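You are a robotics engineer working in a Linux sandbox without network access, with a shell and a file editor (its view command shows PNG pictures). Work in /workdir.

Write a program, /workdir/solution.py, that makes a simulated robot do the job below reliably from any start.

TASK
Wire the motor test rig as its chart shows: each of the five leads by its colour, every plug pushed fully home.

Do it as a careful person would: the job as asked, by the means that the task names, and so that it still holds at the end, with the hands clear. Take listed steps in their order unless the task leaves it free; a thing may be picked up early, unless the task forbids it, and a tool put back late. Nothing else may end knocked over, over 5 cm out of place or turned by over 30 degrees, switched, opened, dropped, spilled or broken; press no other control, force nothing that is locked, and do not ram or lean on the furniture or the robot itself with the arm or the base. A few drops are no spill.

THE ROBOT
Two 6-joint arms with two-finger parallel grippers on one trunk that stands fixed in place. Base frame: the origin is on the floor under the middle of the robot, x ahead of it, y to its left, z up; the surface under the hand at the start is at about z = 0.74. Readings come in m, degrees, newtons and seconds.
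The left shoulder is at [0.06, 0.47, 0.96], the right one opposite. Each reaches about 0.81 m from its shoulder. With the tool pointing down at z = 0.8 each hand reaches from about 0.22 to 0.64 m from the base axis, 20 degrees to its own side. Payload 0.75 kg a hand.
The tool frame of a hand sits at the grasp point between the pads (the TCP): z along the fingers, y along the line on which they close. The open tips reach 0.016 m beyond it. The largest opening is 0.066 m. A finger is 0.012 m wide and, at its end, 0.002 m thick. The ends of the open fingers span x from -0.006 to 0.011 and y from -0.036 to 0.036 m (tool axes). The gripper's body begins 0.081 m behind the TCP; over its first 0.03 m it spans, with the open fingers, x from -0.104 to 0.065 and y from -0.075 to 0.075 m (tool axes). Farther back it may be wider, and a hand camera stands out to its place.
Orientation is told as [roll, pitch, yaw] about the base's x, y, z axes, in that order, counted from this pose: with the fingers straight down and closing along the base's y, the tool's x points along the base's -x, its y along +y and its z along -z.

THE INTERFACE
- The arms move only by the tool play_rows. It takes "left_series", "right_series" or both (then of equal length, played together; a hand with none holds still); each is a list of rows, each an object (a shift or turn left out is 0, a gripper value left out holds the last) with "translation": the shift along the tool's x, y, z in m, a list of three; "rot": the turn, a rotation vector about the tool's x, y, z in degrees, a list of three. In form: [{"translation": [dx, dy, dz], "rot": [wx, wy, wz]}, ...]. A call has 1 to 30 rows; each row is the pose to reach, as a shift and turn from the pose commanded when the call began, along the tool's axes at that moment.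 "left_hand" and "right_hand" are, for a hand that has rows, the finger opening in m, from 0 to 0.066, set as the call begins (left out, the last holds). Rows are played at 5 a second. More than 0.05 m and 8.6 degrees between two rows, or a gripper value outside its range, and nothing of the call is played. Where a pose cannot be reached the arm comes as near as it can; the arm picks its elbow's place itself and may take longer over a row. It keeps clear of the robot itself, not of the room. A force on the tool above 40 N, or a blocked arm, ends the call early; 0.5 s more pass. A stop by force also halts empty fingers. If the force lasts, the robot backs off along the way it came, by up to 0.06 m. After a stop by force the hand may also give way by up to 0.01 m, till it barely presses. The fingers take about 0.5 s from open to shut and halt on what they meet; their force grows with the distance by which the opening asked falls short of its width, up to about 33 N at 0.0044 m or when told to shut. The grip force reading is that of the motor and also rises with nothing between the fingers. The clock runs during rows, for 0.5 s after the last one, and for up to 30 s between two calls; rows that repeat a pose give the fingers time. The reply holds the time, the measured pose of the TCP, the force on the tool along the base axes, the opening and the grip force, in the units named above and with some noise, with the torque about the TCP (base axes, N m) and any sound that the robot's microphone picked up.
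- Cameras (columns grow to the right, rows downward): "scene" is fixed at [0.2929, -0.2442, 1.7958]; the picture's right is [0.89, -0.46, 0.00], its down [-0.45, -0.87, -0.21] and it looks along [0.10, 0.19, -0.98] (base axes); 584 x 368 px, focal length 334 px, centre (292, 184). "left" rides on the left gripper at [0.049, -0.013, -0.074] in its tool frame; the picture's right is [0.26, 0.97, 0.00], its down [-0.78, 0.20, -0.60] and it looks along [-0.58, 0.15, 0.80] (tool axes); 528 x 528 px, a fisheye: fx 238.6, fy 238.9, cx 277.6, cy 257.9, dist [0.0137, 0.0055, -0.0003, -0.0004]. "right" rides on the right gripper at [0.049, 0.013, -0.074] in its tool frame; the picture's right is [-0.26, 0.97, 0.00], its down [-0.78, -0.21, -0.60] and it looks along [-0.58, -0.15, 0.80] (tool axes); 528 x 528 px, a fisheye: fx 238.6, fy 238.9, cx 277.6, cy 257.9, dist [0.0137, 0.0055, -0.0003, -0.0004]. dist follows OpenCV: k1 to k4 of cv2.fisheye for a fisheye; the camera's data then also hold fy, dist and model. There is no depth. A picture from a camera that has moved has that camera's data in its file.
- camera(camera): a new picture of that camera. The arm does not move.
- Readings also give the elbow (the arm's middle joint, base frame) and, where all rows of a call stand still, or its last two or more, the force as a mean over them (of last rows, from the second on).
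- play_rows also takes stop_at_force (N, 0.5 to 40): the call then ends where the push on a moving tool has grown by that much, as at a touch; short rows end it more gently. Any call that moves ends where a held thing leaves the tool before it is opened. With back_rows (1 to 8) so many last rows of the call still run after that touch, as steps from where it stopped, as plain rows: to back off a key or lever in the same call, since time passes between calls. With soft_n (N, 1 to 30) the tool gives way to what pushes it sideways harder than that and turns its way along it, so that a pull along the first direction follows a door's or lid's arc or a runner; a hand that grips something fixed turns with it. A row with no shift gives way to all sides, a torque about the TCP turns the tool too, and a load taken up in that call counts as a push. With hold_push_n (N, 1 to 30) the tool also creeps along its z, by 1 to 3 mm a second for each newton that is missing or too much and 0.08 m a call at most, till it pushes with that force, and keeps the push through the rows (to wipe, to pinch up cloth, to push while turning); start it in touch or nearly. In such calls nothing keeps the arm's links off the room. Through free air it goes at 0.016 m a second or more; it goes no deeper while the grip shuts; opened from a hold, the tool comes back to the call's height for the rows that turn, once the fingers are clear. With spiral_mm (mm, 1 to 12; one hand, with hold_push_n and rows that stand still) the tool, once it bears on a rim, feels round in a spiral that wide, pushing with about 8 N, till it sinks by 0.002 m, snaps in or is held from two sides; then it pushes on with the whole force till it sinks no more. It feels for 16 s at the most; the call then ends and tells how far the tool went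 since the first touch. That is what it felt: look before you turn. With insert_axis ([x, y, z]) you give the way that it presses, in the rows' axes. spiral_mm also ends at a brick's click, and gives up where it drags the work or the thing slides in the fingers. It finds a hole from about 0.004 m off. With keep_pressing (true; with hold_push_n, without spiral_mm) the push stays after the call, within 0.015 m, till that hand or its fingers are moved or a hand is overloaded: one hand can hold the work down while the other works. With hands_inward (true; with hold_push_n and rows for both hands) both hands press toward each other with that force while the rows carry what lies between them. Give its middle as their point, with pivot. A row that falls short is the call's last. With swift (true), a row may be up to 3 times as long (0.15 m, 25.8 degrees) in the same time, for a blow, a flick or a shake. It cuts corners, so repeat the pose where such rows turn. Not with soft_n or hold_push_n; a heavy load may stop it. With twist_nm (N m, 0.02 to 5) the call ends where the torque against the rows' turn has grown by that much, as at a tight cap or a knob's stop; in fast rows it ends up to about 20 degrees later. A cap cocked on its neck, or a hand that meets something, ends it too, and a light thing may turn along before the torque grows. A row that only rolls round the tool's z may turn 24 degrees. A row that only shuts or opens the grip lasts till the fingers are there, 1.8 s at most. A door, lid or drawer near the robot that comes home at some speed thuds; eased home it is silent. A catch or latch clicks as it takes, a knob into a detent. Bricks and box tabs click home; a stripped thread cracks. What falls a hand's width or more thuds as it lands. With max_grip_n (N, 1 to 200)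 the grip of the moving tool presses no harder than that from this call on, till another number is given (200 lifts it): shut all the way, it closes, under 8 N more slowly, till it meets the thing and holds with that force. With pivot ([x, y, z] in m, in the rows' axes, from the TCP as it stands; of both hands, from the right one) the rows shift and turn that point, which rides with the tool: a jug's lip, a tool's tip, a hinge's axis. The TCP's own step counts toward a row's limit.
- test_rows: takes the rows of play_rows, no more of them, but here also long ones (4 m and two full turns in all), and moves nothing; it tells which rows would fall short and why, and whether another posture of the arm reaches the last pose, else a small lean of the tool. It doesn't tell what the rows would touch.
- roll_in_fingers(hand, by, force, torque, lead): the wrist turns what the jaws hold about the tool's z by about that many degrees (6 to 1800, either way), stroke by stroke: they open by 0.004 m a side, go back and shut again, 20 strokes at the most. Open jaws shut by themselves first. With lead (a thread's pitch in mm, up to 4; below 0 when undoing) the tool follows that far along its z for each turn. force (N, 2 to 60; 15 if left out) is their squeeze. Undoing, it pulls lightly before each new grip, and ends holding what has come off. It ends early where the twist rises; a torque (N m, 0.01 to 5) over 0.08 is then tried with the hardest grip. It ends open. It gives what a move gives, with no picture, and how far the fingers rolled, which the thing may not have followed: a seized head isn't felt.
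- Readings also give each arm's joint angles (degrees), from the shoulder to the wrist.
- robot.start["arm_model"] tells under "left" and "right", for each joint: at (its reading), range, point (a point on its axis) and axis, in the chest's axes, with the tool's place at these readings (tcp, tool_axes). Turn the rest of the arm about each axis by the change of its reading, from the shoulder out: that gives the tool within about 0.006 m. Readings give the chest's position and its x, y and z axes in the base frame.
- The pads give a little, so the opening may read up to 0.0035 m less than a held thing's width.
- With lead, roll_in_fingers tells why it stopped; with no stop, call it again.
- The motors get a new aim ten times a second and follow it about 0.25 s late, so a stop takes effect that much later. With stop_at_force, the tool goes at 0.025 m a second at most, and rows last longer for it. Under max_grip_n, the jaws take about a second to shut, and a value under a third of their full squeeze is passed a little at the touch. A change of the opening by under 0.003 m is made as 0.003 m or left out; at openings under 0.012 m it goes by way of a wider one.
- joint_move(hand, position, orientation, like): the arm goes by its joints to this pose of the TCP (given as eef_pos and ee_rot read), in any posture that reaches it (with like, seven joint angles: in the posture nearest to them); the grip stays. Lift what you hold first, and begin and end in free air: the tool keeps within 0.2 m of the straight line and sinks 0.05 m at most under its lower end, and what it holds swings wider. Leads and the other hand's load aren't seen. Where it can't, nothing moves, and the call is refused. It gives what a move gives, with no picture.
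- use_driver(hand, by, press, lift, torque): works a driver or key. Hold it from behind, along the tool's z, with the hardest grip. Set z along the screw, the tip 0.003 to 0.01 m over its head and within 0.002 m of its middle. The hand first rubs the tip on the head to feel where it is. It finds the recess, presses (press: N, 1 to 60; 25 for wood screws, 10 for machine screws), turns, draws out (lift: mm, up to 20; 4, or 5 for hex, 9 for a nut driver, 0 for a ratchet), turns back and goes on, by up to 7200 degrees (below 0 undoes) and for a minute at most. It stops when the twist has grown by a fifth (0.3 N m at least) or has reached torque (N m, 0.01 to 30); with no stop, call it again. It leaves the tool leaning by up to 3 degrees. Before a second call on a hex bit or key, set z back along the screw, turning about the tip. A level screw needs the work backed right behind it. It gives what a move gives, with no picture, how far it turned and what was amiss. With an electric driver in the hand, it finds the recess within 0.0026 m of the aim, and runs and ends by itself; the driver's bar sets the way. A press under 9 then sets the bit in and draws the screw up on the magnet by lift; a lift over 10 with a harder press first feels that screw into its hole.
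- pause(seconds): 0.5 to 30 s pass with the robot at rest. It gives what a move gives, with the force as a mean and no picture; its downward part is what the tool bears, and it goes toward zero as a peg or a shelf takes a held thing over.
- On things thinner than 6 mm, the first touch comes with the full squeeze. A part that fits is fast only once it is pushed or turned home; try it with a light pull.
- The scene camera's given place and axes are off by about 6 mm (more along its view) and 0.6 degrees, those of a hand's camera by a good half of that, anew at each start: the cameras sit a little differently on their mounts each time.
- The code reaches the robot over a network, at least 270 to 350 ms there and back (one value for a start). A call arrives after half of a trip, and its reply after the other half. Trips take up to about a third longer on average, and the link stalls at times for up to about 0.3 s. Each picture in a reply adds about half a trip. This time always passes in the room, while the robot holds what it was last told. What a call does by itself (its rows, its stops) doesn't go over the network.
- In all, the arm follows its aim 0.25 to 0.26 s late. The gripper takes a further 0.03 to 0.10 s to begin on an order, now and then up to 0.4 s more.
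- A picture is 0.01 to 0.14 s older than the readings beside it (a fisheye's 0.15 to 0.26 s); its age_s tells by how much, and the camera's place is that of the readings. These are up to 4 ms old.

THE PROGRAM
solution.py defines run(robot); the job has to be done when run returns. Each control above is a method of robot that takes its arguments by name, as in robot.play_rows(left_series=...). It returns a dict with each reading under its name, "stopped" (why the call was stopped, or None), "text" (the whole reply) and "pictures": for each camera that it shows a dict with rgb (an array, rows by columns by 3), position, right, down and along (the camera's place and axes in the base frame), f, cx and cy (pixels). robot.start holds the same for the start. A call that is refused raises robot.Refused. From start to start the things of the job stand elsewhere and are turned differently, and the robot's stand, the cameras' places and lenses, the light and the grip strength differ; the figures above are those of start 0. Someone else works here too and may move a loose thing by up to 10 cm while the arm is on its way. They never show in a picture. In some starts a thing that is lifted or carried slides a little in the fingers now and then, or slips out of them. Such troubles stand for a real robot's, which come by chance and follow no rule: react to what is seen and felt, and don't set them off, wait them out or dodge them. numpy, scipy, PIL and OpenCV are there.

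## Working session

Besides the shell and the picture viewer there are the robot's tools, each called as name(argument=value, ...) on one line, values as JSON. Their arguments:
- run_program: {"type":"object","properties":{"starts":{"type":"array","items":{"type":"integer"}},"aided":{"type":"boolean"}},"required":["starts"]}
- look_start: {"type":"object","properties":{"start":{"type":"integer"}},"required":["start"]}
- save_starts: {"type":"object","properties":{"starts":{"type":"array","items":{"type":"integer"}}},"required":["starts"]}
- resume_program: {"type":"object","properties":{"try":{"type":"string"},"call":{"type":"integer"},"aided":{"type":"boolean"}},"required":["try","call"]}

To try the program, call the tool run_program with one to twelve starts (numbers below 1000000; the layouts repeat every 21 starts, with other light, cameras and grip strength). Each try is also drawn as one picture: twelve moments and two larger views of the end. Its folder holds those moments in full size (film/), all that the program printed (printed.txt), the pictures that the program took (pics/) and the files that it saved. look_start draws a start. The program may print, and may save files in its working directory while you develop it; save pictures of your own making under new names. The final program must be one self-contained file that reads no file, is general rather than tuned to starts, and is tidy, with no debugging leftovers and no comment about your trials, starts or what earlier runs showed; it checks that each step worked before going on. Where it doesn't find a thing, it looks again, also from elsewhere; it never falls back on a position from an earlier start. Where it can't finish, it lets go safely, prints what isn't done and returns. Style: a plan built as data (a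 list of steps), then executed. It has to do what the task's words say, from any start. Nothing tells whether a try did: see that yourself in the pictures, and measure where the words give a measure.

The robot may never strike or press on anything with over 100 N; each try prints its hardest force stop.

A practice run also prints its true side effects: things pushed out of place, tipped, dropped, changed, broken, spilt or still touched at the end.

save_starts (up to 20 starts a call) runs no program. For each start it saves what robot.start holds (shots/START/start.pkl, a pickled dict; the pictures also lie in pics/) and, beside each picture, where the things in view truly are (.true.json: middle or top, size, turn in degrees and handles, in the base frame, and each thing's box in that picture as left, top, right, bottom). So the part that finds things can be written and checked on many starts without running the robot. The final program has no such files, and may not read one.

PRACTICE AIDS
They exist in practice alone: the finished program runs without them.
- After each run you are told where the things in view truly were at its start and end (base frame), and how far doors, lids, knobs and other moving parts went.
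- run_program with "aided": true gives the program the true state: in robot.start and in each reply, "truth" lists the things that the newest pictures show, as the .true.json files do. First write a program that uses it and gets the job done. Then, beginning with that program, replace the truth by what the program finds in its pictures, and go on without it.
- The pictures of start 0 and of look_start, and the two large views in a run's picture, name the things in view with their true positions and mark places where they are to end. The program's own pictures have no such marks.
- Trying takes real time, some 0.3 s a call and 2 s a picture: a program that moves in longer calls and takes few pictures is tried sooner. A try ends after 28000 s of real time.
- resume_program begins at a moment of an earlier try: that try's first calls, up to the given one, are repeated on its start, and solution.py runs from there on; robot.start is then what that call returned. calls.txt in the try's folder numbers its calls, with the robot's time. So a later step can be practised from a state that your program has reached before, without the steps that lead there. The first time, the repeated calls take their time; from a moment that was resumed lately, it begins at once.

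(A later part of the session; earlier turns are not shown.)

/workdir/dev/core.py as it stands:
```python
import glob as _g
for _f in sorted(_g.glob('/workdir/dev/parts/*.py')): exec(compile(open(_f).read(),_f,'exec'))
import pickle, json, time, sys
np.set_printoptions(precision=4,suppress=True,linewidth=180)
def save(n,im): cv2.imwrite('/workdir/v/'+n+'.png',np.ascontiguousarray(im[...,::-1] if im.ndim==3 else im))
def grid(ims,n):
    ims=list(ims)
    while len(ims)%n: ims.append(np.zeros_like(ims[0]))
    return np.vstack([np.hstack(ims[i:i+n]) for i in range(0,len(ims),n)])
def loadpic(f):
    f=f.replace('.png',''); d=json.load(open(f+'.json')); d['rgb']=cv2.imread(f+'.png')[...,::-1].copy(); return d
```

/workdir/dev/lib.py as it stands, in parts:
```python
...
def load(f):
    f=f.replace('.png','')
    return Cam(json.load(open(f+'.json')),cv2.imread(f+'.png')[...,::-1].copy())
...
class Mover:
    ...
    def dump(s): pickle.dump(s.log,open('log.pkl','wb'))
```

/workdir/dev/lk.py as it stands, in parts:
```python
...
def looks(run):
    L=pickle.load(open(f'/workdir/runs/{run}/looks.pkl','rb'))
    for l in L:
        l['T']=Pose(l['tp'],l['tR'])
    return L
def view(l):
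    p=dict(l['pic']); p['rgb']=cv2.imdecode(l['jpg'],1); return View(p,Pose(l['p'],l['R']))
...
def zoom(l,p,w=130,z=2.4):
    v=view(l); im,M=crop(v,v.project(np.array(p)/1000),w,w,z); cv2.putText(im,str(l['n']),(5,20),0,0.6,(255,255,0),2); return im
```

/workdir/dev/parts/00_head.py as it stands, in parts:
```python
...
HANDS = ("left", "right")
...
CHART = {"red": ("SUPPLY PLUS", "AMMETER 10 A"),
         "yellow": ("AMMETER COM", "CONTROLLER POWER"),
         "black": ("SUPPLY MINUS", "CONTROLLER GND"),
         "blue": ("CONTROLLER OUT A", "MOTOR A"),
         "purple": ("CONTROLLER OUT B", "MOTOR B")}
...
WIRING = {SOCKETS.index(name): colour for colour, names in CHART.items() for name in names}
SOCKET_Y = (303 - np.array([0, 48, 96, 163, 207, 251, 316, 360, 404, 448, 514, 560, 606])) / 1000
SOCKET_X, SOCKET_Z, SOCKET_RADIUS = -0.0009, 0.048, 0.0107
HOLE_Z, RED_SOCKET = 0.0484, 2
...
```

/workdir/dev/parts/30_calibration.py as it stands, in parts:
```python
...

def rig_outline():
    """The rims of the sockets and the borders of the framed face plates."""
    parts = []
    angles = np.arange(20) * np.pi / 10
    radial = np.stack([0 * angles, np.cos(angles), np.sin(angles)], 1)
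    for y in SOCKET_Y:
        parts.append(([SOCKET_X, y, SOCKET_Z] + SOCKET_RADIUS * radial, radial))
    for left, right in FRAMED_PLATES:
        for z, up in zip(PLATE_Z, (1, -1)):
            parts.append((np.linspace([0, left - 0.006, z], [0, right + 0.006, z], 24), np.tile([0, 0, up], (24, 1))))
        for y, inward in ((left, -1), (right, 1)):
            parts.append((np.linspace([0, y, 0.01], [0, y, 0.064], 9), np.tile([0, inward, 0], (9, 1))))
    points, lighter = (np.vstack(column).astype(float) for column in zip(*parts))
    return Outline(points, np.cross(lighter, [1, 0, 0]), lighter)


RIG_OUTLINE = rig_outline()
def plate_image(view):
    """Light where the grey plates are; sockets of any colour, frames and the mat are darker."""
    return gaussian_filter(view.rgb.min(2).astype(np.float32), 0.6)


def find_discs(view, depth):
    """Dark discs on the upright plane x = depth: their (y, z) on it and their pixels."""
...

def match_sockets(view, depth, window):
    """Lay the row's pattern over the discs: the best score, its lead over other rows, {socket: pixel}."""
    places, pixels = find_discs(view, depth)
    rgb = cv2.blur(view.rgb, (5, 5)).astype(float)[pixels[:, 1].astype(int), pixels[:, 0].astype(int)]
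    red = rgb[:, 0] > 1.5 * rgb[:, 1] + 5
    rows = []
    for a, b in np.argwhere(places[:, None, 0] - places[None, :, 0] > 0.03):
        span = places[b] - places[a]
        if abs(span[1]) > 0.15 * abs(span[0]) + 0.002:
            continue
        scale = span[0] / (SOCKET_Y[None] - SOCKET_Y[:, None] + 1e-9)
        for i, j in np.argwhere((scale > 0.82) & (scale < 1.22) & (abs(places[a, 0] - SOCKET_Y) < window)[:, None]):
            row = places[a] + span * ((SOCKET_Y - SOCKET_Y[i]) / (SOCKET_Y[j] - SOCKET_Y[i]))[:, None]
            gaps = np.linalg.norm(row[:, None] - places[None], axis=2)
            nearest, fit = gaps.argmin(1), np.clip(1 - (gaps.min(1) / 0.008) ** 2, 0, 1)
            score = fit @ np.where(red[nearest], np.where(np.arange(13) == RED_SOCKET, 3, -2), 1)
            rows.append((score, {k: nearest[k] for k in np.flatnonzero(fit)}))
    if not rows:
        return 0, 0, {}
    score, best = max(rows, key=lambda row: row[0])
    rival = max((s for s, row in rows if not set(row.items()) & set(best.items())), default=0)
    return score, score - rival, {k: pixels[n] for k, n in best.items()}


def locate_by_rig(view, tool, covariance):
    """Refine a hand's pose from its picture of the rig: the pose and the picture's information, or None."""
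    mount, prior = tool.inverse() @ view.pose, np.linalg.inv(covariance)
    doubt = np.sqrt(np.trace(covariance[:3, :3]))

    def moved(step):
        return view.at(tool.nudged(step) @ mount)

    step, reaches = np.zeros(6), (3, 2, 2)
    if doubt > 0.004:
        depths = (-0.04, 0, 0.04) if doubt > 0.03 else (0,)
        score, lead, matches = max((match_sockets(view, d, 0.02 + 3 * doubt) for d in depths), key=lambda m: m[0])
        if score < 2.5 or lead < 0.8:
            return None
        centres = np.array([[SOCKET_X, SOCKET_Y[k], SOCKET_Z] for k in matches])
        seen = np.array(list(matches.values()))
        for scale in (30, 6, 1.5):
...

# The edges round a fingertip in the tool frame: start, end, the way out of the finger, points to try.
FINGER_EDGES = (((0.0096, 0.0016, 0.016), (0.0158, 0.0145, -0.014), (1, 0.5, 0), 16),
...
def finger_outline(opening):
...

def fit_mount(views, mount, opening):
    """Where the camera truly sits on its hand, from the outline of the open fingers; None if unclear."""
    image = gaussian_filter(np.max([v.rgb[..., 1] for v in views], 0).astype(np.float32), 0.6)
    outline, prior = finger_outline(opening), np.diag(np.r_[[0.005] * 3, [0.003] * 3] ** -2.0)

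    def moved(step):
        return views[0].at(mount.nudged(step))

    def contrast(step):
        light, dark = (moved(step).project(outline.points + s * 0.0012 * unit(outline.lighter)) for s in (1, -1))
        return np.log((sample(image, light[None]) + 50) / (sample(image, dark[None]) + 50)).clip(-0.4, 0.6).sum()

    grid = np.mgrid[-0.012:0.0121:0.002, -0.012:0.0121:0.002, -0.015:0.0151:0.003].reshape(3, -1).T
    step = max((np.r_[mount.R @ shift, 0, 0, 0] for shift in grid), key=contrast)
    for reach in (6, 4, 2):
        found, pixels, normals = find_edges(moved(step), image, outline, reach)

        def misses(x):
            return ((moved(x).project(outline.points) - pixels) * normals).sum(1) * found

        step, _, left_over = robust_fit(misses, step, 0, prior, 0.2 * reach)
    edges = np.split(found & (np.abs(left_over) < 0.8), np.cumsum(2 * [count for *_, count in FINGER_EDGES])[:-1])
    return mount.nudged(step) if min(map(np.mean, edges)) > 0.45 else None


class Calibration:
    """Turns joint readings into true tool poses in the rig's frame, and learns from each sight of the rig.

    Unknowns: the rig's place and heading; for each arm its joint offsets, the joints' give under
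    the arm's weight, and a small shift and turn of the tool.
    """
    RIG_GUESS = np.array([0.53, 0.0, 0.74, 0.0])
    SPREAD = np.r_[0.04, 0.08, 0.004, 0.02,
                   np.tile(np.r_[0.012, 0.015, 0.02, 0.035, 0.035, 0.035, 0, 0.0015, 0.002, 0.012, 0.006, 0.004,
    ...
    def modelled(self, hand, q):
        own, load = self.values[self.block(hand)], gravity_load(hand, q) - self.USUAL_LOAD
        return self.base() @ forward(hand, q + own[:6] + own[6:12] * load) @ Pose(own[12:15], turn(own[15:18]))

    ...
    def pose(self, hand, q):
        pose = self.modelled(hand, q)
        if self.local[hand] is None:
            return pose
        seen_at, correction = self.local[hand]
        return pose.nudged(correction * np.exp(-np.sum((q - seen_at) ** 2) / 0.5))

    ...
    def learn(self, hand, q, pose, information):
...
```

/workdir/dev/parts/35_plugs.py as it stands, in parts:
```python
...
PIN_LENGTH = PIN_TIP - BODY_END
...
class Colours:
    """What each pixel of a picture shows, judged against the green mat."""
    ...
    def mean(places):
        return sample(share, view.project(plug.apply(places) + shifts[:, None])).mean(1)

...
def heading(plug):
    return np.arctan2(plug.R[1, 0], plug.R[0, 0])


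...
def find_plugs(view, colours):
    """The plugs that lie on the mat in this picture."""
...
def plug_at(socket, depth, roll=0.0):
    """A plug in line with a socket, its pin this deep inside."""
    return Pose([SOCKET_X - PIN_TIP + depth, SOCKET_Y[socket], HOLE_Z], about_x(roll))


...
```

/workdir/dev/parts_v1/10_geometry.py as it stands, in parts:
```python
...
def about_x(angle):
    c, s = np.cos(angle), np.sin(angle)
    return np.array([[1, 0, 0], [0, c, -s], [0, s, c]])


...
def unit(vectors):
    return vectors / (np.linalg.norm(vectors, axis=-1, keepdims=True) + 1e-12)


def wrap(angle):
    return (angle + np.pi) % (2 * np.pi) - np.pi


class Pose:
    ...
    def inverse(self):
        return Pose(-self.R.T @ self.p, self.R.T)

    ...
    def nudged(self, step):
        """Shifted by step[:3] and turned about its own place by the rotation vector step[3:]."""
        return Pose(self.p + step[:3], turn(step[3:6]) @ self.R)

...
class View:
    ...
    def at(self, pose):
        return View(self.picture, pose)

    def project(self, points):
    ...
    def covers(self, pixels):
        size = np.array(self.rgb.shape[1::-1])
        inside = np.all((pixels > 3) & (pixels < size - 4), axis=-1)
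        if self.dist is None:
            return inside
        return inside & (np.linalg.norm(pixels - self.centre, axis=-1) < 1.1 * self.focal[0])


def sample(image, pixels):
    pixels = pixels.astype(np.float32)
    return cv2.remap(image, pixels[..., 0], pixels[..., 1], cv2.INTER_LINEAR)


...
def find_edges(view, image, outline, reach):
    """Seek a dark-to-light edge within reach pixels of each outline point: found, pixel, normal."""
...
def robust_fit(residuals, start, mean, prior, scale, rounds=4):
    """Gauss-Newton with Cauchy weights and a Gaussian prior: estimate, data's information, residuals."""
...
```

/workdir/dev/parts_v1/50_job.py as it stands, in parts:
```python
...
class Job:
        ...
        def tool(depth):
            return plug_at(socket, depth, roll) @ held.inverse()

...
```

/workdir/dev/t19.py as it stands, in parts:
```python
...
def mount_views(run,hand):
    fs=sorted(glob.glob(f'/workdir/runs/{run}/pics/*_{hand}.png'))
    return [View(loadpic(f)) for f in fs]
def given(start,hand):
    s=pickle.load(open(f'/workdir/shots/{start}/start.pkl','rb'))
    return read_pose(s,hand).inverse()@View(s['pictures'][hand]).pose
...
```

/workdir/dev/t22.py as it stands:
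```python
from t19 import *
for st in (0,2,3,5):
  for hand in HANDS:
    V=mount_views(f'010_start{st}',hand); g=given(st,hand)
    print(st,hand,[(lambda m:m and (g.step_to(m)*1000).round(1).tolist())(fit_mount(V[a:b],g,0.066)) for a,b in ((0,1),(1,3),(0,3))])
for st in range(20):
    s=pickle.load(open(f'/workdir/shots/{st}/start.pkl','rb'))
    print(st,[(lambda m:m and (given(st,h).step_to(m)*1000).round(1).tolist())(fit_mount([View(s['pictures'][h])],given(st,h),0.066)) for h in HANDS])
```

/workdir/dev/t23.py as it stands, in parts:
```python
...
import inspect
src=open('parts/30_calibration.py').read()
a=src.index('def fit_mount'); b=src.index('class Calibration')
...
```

View /workdir/v/a.png

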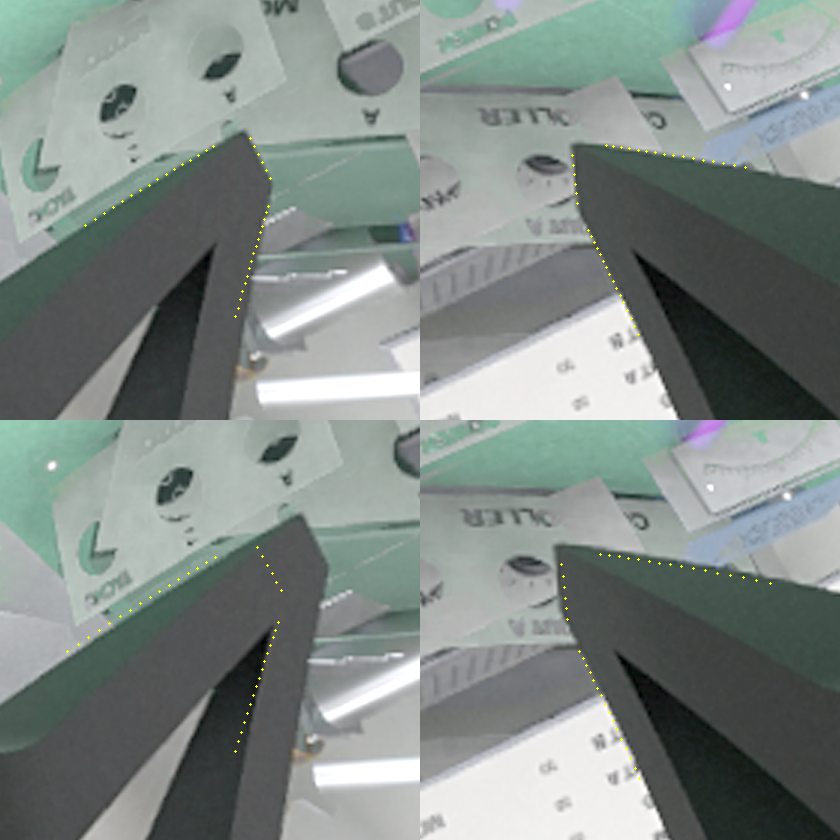

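```bash
cd /workdir/dev; python - <<'E'
f='parts/30_calibration.py'; s=open(f).read()
a=s.index('def fit_mount'); b=s.index('class Calibration')
s=s[:a]+'''def fit_mount(views, mount, opening):
    """Where the camera truly sits on its hand, from the outline of the open fingers; None if unclear."""
    image = gaussian_filter(np.max([v.rgb[..., 1] for v in views], 0).astype(np.float32), 0.6)
    flattened = np.maximum(image, 0.3 * np.median(image[100:250, 150:400]))
    outline, prior = finger_outline(opening), np.diag(np.r_[[0.005] * 3, [0.003] * 3] ** -2.0)

    def moved(step):
        return views[0].at(mount.nudged(step))

    def contrast(step, width=0.0014):
        light, dark = (moved(step).project(outline.points + s * width * unit(outline.lighter)) for s in (1, -1))
        return np.log(sample(flattened, light[None]) / sample(flattened, dark[None])).clip(-0.4, 0.4).mean()

    def refined(step):
        for reach in (6, 4, 2):
            found, pixels, normals = find_edges(moved(step), image, outline, reach)
            step = robust_fit(lambda x: ((moved(x).project(outline.points) - pixels) * normals).sum(1)[found],
                              step, 0, prior, 0.2 * reach)[0]
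        return step

    grid = np.mgrid[-0.012:0.0121:0.002, -0.012:0.0121:0.002, -0.015:0.0151:0.003].reshape(3, -1).T
    likely = sorted((np.r_[mount.R @ shift, 0, 0, 0] for shift in grid), key=contrast)[-8:]
    best = max(map(refined, likely), key=contrast)
    return mount.nudged(best) if contrast(best) > 0.32 else None


'''+s[b:]
a=s.index('def match_sockets'); b=s.index('# The edges round')
s=s[:a]+'''def match_sockets(view, depth, window):
    """Ways to lay the row's pattern over the discs: a score and {socket: pixel} for each."""
    places, pixels = find_discs(view, depth)
    rgb = cv2.blur(view.rgb, (5, 5)).astype(float)[pixels[:, 1].astype(int), pixels[:, 0].astype(int)]
    red = rgb[:, 0] > 1.5 * rgb[:, 1] + 5
    rows = []
    for a, b in np.argwhere(places[:, None, 0] - places[None, :, 0] > 0.03):
        span = places[b] - places[a]
        if abs(span[1]) > 0.15 * abs(span[0]) + 0.002:
            continue
        scale = span[0] / (SOCKET_Y[None] - SOCKET_Y[:, None] + 1e-9)
        for i, j in np.argwhere((scale > 0.82) & (scale < 1.22) & (abs(places[a, 0] - SOCKET_Y) < window)[:, None]):
            row = places[a] + span * ((SOCKET_Y - SOCKET_Y[i]) / (SOCKET_Y[j] - SOCKET_Y[i]))[:, None]
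            gaps = np.linalg.norm(row[:, None] - places[None], axis=2)
            nearest, fit = gaps.argmin(1), np.clip(1 - (gaps.min(1) / 0.008) ** 2, 0, 1)
            score = fit @ np.where(red[nearest], np.where(np.arange(13) == RED_SOCKET, 3, -2), 1)
            rows.append((score, {k: pixels[nearest[k]] for k in np.flatnonzero(fit)}))
    return rows


def distinct_rows(rows):
    """The best few rows that don't agree about any socket."""
    kept = []
    for score, row in sorted(rows, key=lambda row: -row[0]):
        if score > 2.3 and not any(k in other and np.linalg.norm(row[k] - other[k]) < 6 for other in kept for k in row):
            kept.append(row)
    return kept[:6]


def locate_by_rig(view, tool, covariance):
    """Refine a hand's pose from its picture of the rig: the pose and the picture's information, or None."""
    mount, prior, image = tool.inverse() @ view.pose, np.linalg.inv(covariance), plate_image(view)
    doubt = np.sqrt(np.trace(covariance[:3, :3]))

    def moved(step):
        return view.at(tool.nudged(step) @ mount)

    def by_sockets(row):
        centres, step = np.array([[SOCKET_X, SOCKET_Y[k], SOCKET_Z] for k in row]), np.zeros(6)
        for scale in (30, 6, 1.5):
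            step = robust_fit(lambda x: (moved(x).project(centres) - list(row.values())).ravel(), step, 0, prior, scale)[0]
        return step

    def by_edges(step, reaches):
        """How many edge points agree in the end, less those that don't, then the step and its information."""
        def misses(x):
            return ((moved(x).project(RIG_OUTLINE.points[found]) - pixels[found]) * normals[found]).sum(1)

        for reach in reaches:
            found, pixels, normals = find_edges(moved(step), image, RIG_OUTLINE, reach)
            step, information, left_over = robust_fit(misses, step, 0, prior, 0.2 * reach)
        support = np.sum(np.where(np.abs(left_over) < 0.7, 1, -1))
        return support, robust_fit(misses, step, step, 0.02 * prior, 0.4, rounds=3)[0], information

    if doubt > 0.004:
        depths = (-0.04, 0, 0.04) if doubt > 0.03 else (0,)
        rows = distinct_rows([row for depth in depths for row in match_sockets(view, depth, 0.02 + 3 * doubt)])
        fits = sorted((by_edges(by_sockets(row), (4, 4, 3, 2, 2)) for row in rows), key=lambda fit: -fit[0])
    else:
        fits = [by_edges(np.zeros(6), (3, 2, 2))]
    if not fits or fits[0][0] < (60 if doubt > 0.03 else 20):
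        return None
    support, step, information = fits[0]
    if any(other[0] > 0.75 * support and np.linalg.norm(other[1][:3] - step[:3]) > 0.01 for other in fits[1:]):
        return None
    return tool.nudged(step), 0.4 * information


'''+s[b:]
open(f,'w').write(s)
E
sed -i 's/print(st,\[/print(st,[/' t22.py; python t22.py
cat > t25.py <<'E'
from t19 import *
src=open('parts/30_calibration.py').read()
a=src.index('def locate_by_rig'); b=src.index('# The edges round')
exec(src[a:b].replace("    if not fits or","    print('   ',[(int(f[0]),(f[1][:3]*1000).round().astype(int).tolist()) for f in fits])\n    if not fits or"))
for st in (0,2,3,5):
  for hand in HANDS:
    V=mount_views(f'010_start{st}',hand); g=given(st,hand); m=fit_mount(V[1:3],g,0.066); C=Calibration(); print(st,hand)
    for v in V[1:4]:
        q=inverse(hand,v.pose@g.inverse()); tool=C.modelled(hand,q); locate_by_rig(v.at(tool@m),tool,C.doubt(hand,q))
E
time python t25.py
```

```text
0 left [[2.3, 0.7, -4.9, 1.5, -0.1, 2.2], [2.1, 0.6, -4.5, 1.2, -0.1, 1.6], [2.1, 0.6, -4.5, 1.1, -0.1, 1.3]]
0 right [[-2.5, 0.3, 2.5, 1.1, -0.6, -4.6], [-2.4, 0.2, 2.3, -0.2, -0.5, -5.4], [-2.5, 0.2, 2.5, -0.0, -0.9, -5.2]]
2 left [[6.2, 0.5, -2.6, 1.7, 1.1, 3.7], [6.3, 0.4, -2.7, 1.8, 0.8, 3.5], [6.2, 0.4, -2.6, 1.5, 1.0, 3.8]]
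2 right [[4.1, -1.3, -3.5, -2.2, -1.1, -0.2], [4.3, -1.4, -3.7, -1.4, -1.7, -0.6], [4.2, -1.3, -3.7, -1.7, -1.4, -0.4]]
3 left [[-4.4, 0.4, 6.4, 0.2, -1.1, 1.9], [-4.5, 0.3, 6.6, 0.8, -0.8, 1.2], [-4.1, 0.5, 5.5, -0.7, -1.3, 3.0]]
3 right [[5.6, 3.4, -5.7, -2.9, -0.5, 0.3], [5.6, 3.6, -5.9, -2.3, -0.1, 1.0], [5.6, 3.5, -5.7, -2.8, -0.5, 1.1]]
5 left [[5.9, 2.2, -3.1, -1.0, -0.9, 6.0], [5.9, 2.2, -3.2, -0.5, -0.7, 6.1], [5.9, 2.2, -3.1, -0.9, -0.7, 6.0]]
5 right [[2.2, 3.4, -2.0, 0.6, -1.8, -5.6], [2.1, 3.3, -2.0, 1.4, -1.4, -6.3], [2.1, 3.3, -1.9, 1.3, -1.8, -6.2]]
0 [[2.3, 0.7, -4.9, 1.5, -0.1, 2.2], [-2.5, 0.3, 2.5, 1.1, -0.6, -4.6]]
1 [[4.5, 0.0, -4.7, 4.0, -1.6, -3.3], [6.5, -0.4, -2.0, -2.0, -1.1, -0.2]]
2 [[6.2, 0.5, -2.6, 1.7, 1.1, 3.7], [4.1, -1.3, -3.5, -2.2, -1.1, -0.2]]
3 [[-4.4, 0.4, 6.4, 0.2, -1.1, 1.9], [5.6, 3.4, -5.7, -2.9, -0.5, 0.3]]
4 [[-1.0, 1.4, -3.4, 1.5, -2.6, -0.1], [0.1, 1.6, -0.0, -2.6, -0.6, 0.0]]
5 [[5.9, 2.2, -3.1, -1.0, -0.9, 6.0], [2.2, 3.4, -2.0, 0.6, -1.8, -5.6]]
6 [[-0.6, 0.3, 8.5, -1.1, -2.3, 5.7], [-4.8, 0.3, -0.7, -3.3, -1.0, 2.1]]
7 [[-0.9, 2.1, 8.5, 5.3, -0.9, -7.2], [2.7, -1.6, -5.0, -2.1, -1.9, -0.0]]
8 [[1.1, 1.3, 0.0, 3.3, -0.9, -1.5], [0.8, 4.0, 1.9, -1.2, -2.1, -1.9]]
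9 [[-3.0, 1.0, 1.5, 1.1, -1.6, -2.4], [1.5, 0.3, -3.5, -2.3, -1.9, -2.1]]
10 [[-0.2, -1.4, 1.1, 0.6, -0.1, 3.5], [4.4, 2.3, -4.6, -3.4, 0.1, -0.2]]
11 [[2.9, 0.0, -2.5, 0.9, 0.4, 5.6], [3.3, -4.2, 0.2, -2.9, -1.4, 4.2]]
12 [[1.0, 5.6, 2.5, -2.7, -1.0, 2.4], [1.2, 2.4, -3.2, -2.0, -1.6, -3.4]]
13 [[3.5, -0.2, -2.4, -1.7, -1.2, 6.7], [-0.4, -0.6, -2.2, -2.8, -2.0, 0.3]]
14 [[0.1, -1.6, -2.2, 0.2, -1.3, 0.9], [3.4, 4.4, -4.2, -2.6, -1.4, -0.9]]
15 [[5.3, -0.1, -1.0, -2.4, -0.6, 6.4], [3.3, -2.2, -0.2, -0.6, 0.4, -1.4]]
16 [[-1.7, 0.8, 4.5, 2.6, -1.9, -6.4], [-0.0, -1.1, 1.0, -3.1, -1.8, 2.8]]
17 [[3.2, 4.2, 1.2, -0.7, -0.4, 1.9], [-0.5, 2.0, -0.4, -1.1, -1.8, -3.4]]
18 [[2.4, -2.7, -4.6, 3.1, -0.3, -0.6], [7.0, -1.3, -4.5, 0.2, -0.7, -6.5]]
19 [[-3.5, 0.0, 1.4, 4.1, -2.1, -4.3], [1.8, 0.1, 4.9, -1.6, -0.0, -4.3]]
0 left
    [(305, [-10, 23, 4]), (209, [-5, -19, 3]), (177, [-18, 67, 4]), (134, [-37, 177, 4]), (103, [-39, 229, 1]), (39, [-80, -41, 26])]
    [(144, [-8, 25, 2]), (91, [10, -173, 0]), (83, [-1, -19, 1]), (46, [-29, -90, -1]), (25, [20, -135, -1]), (13, [-20, -150, -3])]
    [(202, [-9, 23, 4]), (116, [-7, -20, 3]), (107, [-7, -171, 2]), (105, [-7, -126, 2]), (66, [-19, 131, 5]), (49, [-24, 176, 5])]
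0 right
    [(358, [-11, 33, 3]), (236, [-14, -11, 3]), (236, [-8, 76, 3]), (224, [-8, 180, 3]), (184, [-9, 222, 3]), (159, [-25, -166, 2])]
    [(251, [-10, 33, 2]), (165, [-6, 77, 2]), (130, [-1, 227, 1]), (121, [-14, -12, 2]), (103, [1, 127, 2]), (90, [9, 190, 0])]
    [(203, [-10, 33, 2]), (135, [-9, 185, 2]), (131, [-8, 77, 2]), (101, [-11, 228, 1]), (63, [-18, -123, 0]), (59, [-18, -168, -1])]
2 left
    [(336, [-13, -13, -4]), (222, [-9, -54, -5]), (191, [-18, 29, -4]), (183, [-9, -201, -8]), (147, [-37, 137, -5]), (132, [-44, 184, -5])]
    [(253, [-11, -18, 0]), (179, [-7, -61, -1]), (132, [-1, -210, -4]), (112, [-40, 140, 3]), (91, [26, 0, -3]), (79, [5, 137, 6])]
    [(226, [-14, -14, -7]), (127, [-12, -57, -7]), (126, [-12, -208, -8]), (121, [-12, -164, -7]), (93, [-14, -251, -9]), (70, [-31, 139, -6])]
2 right
    [(372, [-15, -10, 5]), (230, [-18, -54, 5]), (180, [-32, -162, 3]), (156, [-33, -209, 3]), (67, [-59, 81, 23]), (35, [-76, 137, -9])]
    [(244, [-11, -13, 4]), (134, [-15, -58, 4]), (129, [5, 187, 4]), (109, [-5, 39, 4]), (109, [-1, 228, 4]), (36, [34, 104, -2])]
    [(248, [-11, -12, 5]), (171, [-10, 32, 5]), (128, [-12, 182, 5]), (85, [-19, -167, 3]), (75, [-20, -213, 3]), (10, [-37, 146, 15])]
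3 left
    [(317, [-10, -22, 0]), (216, [-7, -167, -4]), (214, [-7, -64, -1]), (193, [-7, -210, -4]), (189, [-16, 20, 0]), (132, [-31, 128, 0])]
    [(184, [-9, -23, 0]), (125, [3, -171, -2]), (117, [-3, -66, 0]), (49, [-31, 136, 6]), (39, [-18, 104, -1]), (7, [-24, -131, -13])]
    [(169, [-10, -22, -1]), (105, [-9, -65, -1]), (103, [-8, -172, -2]), (88, [-8, -216, -3]), (72, [-12, -259, -4]), (40, [-24, 132, -1])]
3 right
    [(359, [3, -29, 3]), (230, [0, -73, 3]), (219, [5, 14, 3]), (199, [7, 119, 3]), (190, [4, 160, 3]), (160, [6, 77, 3])]
    [(231, [-3, -28, -2]), (142, [6, 122, -2]), (137, [0, 16, -2]), (107, [5, 166, -2]), (82, [4, 210, -2]), (63, [-13, -129, -2])]
    [(255, [-1, -30, 2]), (173, [0, 13, 2]), (164, [0, 121, 2]), (137, [-2, 164, 2]), (123, [-4, 207, 2]), (32, [-20, -156, 4])]
5 left
    [(294, [-6, 39, -2]), (192, [-1, -3, -3]), (190, [4, -108, -6]), (175, [4, -151, -6]), (124, [-39, 192, -1]), (53, [1, 205, -11])]
    [(151, [7, -162, -6]), (145, [-2, -12, -1]), (97, [-18, 205, -9]), (81, [24, 2, -3]), (71, [-9, 243, -3]), (67, [5, 22, 6])]
    [(173, [-11, 37, -5]), (104, [-7, -113, -6]), (98, [-5, -157, -6]), (33, [-31, 192, -7]), (25, [-61, -187, 10]), (23, [-57, -57, 9])]
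5 right
    [(351, [9, 11, 2]), (228, [11, 54, 2]), (210, [14, 160, 1]), (189, [12, 200, 2]), (162, [13, 117, 2]), (153, [-9, -189, 1])]
    [(200, [-2, 15, -3]), (122, [1, 60, -3]), (114, [7, 208, -4]), (81, [-17, -144, -4]), (71, [12, -20, -5]), (70, [-23, 121, -6])]
    [(243, [3, 10, -1]), (170, [4, 54, -1]), (160, [4, 162, -1]), (129, [2, 204, -1]), (97, [-1, 248, -1]), (83, [-6, -191, -3])]
real	0m23.255s
user	0m23.265s
sys	0m0.172s
```

```bash
cd /workdir/dev; python - <<'E'
f='parts/30_calibration.py'; s=open(f).read()
s=s.replace('''    """The best few rows that don't agree about any socket."""
    kept = []
    for score, row in sorted(rows, key=lambda row: -row[0]):
        if score > 2.3 and not any(k in other and np.linalg.norm(row[k] - other[k]) < 6 for other in kept for k in row):
            kept.append(row)
    return kept[:6]
''','''    """The best few rows, without those that mostly repeat a better one."""
    kept = []
    for score, row in sorted(rows, key=lambda row: -row[0])[:200]:
        repeats = (np.mean([k in other and np.linalg.norm(row[k] - other[k]) < 6 for k in row]) for other in kept)
        if score > 2.3 and max(repeats, default=0) < 0.7:
            kept.append(row)
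    return kept[:10]


def shows_red_socket(view):
    pixels = view.project(RIG_OUTLINE.points[:20] * [1, 0.7, 0.7] + [0, SOCKET_Y[RED_SOCKET] - 0.7 * SOCKET_Y[0], 0.3 * SOCKET_Z])
    red, green, _ = sample(view.rgb, pixels[None])[0].T.astype(float)
    return np.mean(red > 1.4 * green + 5) > 0.4
''')
s=s.replace('''    pixels = view.project(RIG_OUTLINE.points[:20] * [1, 0.7, 0.7] + [0, SOCKET_Y[RED_SOCKET] - 0.7 * SOCKET_Y[0], 0.3 * SOCKET_Z])
''','''    pixels = view.project([SOCKET_X, SOCKET_Y[RED_SOCKET], SOCKET_Z] + 0.7 * SOCKET_RADIUS * RADIAL)
''')
s=s.replace('''def rig_outline():
    """The rims of the sockets and the borders of the framed face plates."""
    parts = []
    angles = np.arange(20) * np.pi / 10
    radial = np.stack([0 * angles, np.cos(angles), np.sin(angles)], 1)
    for y in SOCKET_Y:
        parts.append(([SOCKET_X, y, SOCKET_Z] + SOCKET_RADIUS * radial, radial))
''','''RADIAL = np.array([about_x(k * np.pi / 10)[:, 1] for k in range(20)])


def rig_outline():
    """The rims of the sockets and the borders of the framed face plates."""
    parts = [([SOCKET_X, y, SOCKET_Z] + SOCKET_RADIUS * RADIAL, RADIAL) for y in SOCKET_Y]
''')
s=s.replace('''    if not fits or fits[0][0] < (60 if doubt > 0.03 else 20):
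        return None
    support, step, information = fits[0]
    if any(other[0] > 0.75 * support and np.linalg.norm(other[1][:3] - step[:3]) > 0.01 for other in fits[1:]):
        return None
''','''    if not fits or fits[0][0] < 20:
        return None
    support, step, information = fits[0]
    rivalled = any(other[0] > 0.8 * support and np.linalg.norm(other[1][:3] - step[:3]) > 0.01 for other in fits[1:])
    if rivalled or (doubt > 0.05 and not shows_red_socket(moved(step))):
        return None
''')
open(f,'w').write(s)
E
cat > t25.py <<'E'
from t19 import *
src=open('parts/30_calibration.py').read()
a=src.index('def locate_by_rig'); b=src.index('# The edges round')
exec(src[a:b].replace("    if not fits or","    print('   ',round(doubt,3),shows_red_socket(moved(fits[0][1])),[(int(f[0]),(f[1][:3]*1000).round().astype(int).tolist()) for f in fits[:4]])\n    if not fits or"))
for st in (0,2,3,5):
  C=Calibration()
  for hand in HANDS:
    V=mount_views(f'010_start{st}',hand); g=given(st,hand); m=fit_mount(V[1:3],g,0.066);  print(st,hand)
    for v in V[1:4]:
        q=inverse(hand,v.pose@g.inverse()); tool=C.modelled(hand,q); L=locate_by_rig(v.at(tool@m),tool,C.doubt(hand,q))
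        if L and hand=='left' and v is V[3]: C.learn(hand,q,*L)
        if not L: print('NONE')
E
time python t25.py
```

```text
0 left
    0.091 True [(305, [-10, 23, 4]), (177, [-18, 67, 4]), (134, [-37, 177, 4]), (103, [-39, 229, 1])]
    0.091 True [(144, [-8, 25, 2]), (91, [10, -173, 0]), (83, [-1, -19, 1]), (46, [-29, -90, -1])]
    0.091 True [(202, [-9, 23, 4]), (116, [-7, -20, 3]), (107, [-7, -171, 2]), (105, [-7, -126, 2])]
0 right
    0.019 True [(359, [2, 10, 3]), (358, [2, 10, 3]), (234, [5, 53, 3]), (231, [-1, -34, 3])]
    0.019 True [(249, [3, 9, 2]), (247, [3, 9, 2]), (247, [3, 9, 2]), (242, [3, 9, 2])]
    0.019 False [(198, [3, 10, 2]), (117, [3, -33, 2]), (110, [3, -33, 2]), (65, [-5, -25, 7])]
2 left
    0.091 True [(337, [-13, -13, -4]), (336, [-13, -13, -4]), (222, [-9, -54, -5]), (191, [-18, 29, -4])]
    0.091 True [(253, [-11, -18, 0]), (252, [-11, -18, 0]), (251, [-11, -18, 0]), (184, [-11, -18, 1])]
    0.091 True [(226, [-14, -14, -7]), (127, [-12, -57, -7]), (126, [-12, -208, -8]), (121, [-12, -164, -7])]
2 right
    0.019 True [(374, [-7, 3, 5]), (374, [-7, 3, 5]), (373, [-7, 3, 5]), (249, [-4, 46, 5])]
    0.019 True [(246, [-4, 1, 4]), (245, [-4, 1, 4]), (245, [-4, 1, 4]), (245, [-4, 1, 4])]
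    0.02 False [(251, [-4, 2, 5]), (247, [-4, 2, 5]), (171, [-2, 46, 5]), (129, [-5, -41, 5])]
3 left
    0.091 True [(317, [-10, -22, 0]), (216, [-7, -167, -4]), (214, [-7, -64, -1]), (193, [-7, -210, -4])]
    0.091 True [(184, [-9, -23, 0]), (182, [-9, -23, 0]), (117, [-3, -66, 0]), (100, [-6, -27, 1])]
    0.091 True [(169, [-10, -22, -1]), (105, [-9, -65, -1]), (103, [-8, -172, -2]), (88, [-8, -216, -3])]
3 right
    0.019 True [(357, [14, -8, 4]), (357, [14, -8, 4]), (232, [11, -52, 4]), (222, [17, 35, 4])]
    0.019 True [(237, [8, -7, 0]), (235, [8, -7, 0]), (235, [8, -7, 0]), (234, [8, -7, 0])]
    0.019 False [(252, [11, -9, 3]), (158, [12, 34, 3]), (126, [12, 34, 4]), (37, [4, 23, 6])]
5 left
    0.091 True [(294, [-6, 39, -2]), (192, [-1, -3, -3]), (190, [4, -108, -6]), (175, [4, -151, -6])]
    0.091 True [(229, [-7, 34, -1]), (228, [-8, 34, -1]), (97, [-18, 205, -9]), (86, [-16, 42, -6])]
    0.091 True [(173, [-11, 37, -5]), (104, [-7, -113, -6]), (98, [-5, -157, -6]), (33, [-31, 192, -7])]
5 right
    0.019 False [(351, [11, -23, 2]), (350, [11, -23, 2]), (230, [14, 20, 1]), (229, [14, 20, 1])]
    0.019 True [(198, [0, -19, -3]), (196, [0, -19, -3]), (195, [0, -19, -3]), (85, [-13, 4, -5])]
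    0.019 False [(244, [6, -24, -1]), (171, [7, 20, -1]), (166, [7, 20, -1]), (155, [7, 20, -1])]
real	0m19.891s
user	0m19.860s
sys	0m0.172s
```

```bash
cd /workdir/dev; cat >> lk.py <<'E'
def true_origin(L):
    P=np.array([t['centre'] for l in L for t in l['truth'] or [] if 'plug' in t['name'] and abs(t['centre'][2]-0.788)<0.0006 and abs(t['yaw']-90)<3 and t['name'][:3]!='bla' and t['centre'][0]>L[-1]['rig'][0]-0.03])
    y0=L[-1]['rig'][1]; k=np.abs(P[:,1,None]-y0-SOCKET_Y).argmin(1)
    return np.array([np.median(P[:,0])+0.0142,np.median(P[:,1]-SOCKET_Y[k]),0.74])
def true_plugs(l,o):
    return [(t['name'].split()[0],np.array(t['centre'])-o,t['yaw']-90,t['tilt']-90) for t in l['truth'] or [] if 'plug' in t['name']]
E
cat > bench.py <<'E'
from lk import *
from multiprocessing import Pool
RUNS=sys.argv[1:] or ['010_start2','010_start3','010_start5']
def job(a):
    run,l,o=a; v=view(l); t=time.time()
    try: c=Colours(v,l['T'],l['opening'])
    except TypeError: c=Colours(v.rgb)
    S=find_plugs(v,c); dt=time.time()-t; T=true_plugs(l,o); out=[]; used=set()
    for col,p,yaw,tilt in T:
        ray=unit(p-v.pose.p); d=[np.linalg.norm(np.cross(s.pose.p-v.pose.p,ray)) if s.colour==col else 9 for s in S]
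        k=int(np.argmin(d)) if d else None; hit=k is not None and d[k]<0.012
        if hit: used.add(k)
        if p[0]>-0.03 and p[2]>0.04: continue
        if np.linalg.norm(p-l['tp'])<0.025 and l['opening']<0.015: continue
        off=p-v.pose.p; px=v.project(p)
        if not(v.covers(px) and np.hypot(*off[:2])<-1.6*off[2] and np.linalg.norm(px-v.centre)<0.95*v.focal[0]): continue
        if hit: out.append(('hit',run,l['n'],col,p,np.degrees(wrap(heading(S[k].pose)-np.radians(yaw))),S[k].pose.p-p,S[k].score))
        else: out.append(('miss',run,l['n'],col,p))
    for k,s in enumerate(S):
        if k not in used and not any(np.linalg.norm(np.cross(plug_at(q,PIN_LENGTH).p-v.pose.p,unit(s.pose.p-v.pose.p)))<0.012 for q in WIRING if WIRING[q]==s.colour): out.append(('false',run,l['n'],s.colour,s.pose.p,s.score))
    return out+[('t',dt)]
if __name__=='__main__':
    cv2.setNumThreads(1); A=[]
    for run in RUNS:
        L=looks(run); o=true_origin(L); last=None
        for l in L:
            if 'held' in l or not l['truth']: continue
            if any(np.linalg.norm(l['tp']-m['tp'])<0.005 and l['n']-m['n']<40 for _,m,_ in A[-20:] if _ is o): continue
            A.append((run,l,o))
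    with Pool(2) as P: R=sum(P.map(job,A),[])
    pickle.dump(R,open('bench.pkl','wb'))
    print(len(A),'looks; s each',np.mean([r[1] for r in R if r[0]=='t']).round(2))
    for c in CHART:
        H=[r for r in R if r[0]=='hit' and r[3]==c]; e=np.abs([r[5] for r in H])
        print(c,'hit',len(H),'miss',sum(r[0]=='miss' and r[3]==c for r in R),'false',sum(r[0]=='false' and r[3]==c for r in R),'yaw med %.1f >10: %d >90: %d'%(np.median(e),(e>10).sum(),(e>90).sum()),'z err>4:',sum(abs(r[6][2])>0.004 for r in H))
E
OMP_NUM_THREADS=1 python bench.py
cat > showb.py <<'E'
from lk import *
R=pickle.load(open('bench.pkl','rb')); kind=sys.argv[1]; col=sys.argv[2] if len(sys.argv)>2 else ''
if kind=='yaw': X=[r for r in R if r[0]=='hit' and abs(r[5])>12]
elif kind=='z': X=[r for r in R if r[0]=='hit' and abs(r[6][2])>0.004]
else: X=[r for r in R if r[0]==kind]
X=[r for r in X if col in r[3] or (col=='x' and r[3]!='black')]
X=[X[i] for i in np.unique(np.linspace(0,len(X)-1,42).astype(int))]; ims=[]
for r in X:
    im=zoom(at(r[1],r[2]),r[4]*1000,90,2); cv2.circle(im,(90,90),3,(255,255,255),1); cv2.putText(im,r[1][-2:]+' '+r[3][:3]+' '+(' %.2f'%r[-1] if kind!='miss' else '')+(' %d'%r[5] if kind=='yaw' else ' %d'%(r[6][2]*1000) if kind=='z' else ''),(3,172),0,0.5,(255,255,0),1); ims.append(im)
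save('a',grid(ims,7))
E
python showb.py false
```

```text
292 looks; s each 0.17
red hit 43 miss 16 false 13 yaw med 0.7 >10: 0 >90: 0 z err>4: 5
yellow hit 60 miss 34 false 22 yaw med 0.9 >10: 3 >90: 2 z err>4: 9
black hit 34 miss 35 false 136 yaw med 0.6 >10: 6 >90: 6 z err>4: 0
blue hit 41 miss 2 false 0 yaw med 0.8 >10: 0 >90: 0 z err>4: 0
purple hit 45 miss 12 false 16 yaw med 0.7 >10: 3 >90: 3 z err>4: 0
```

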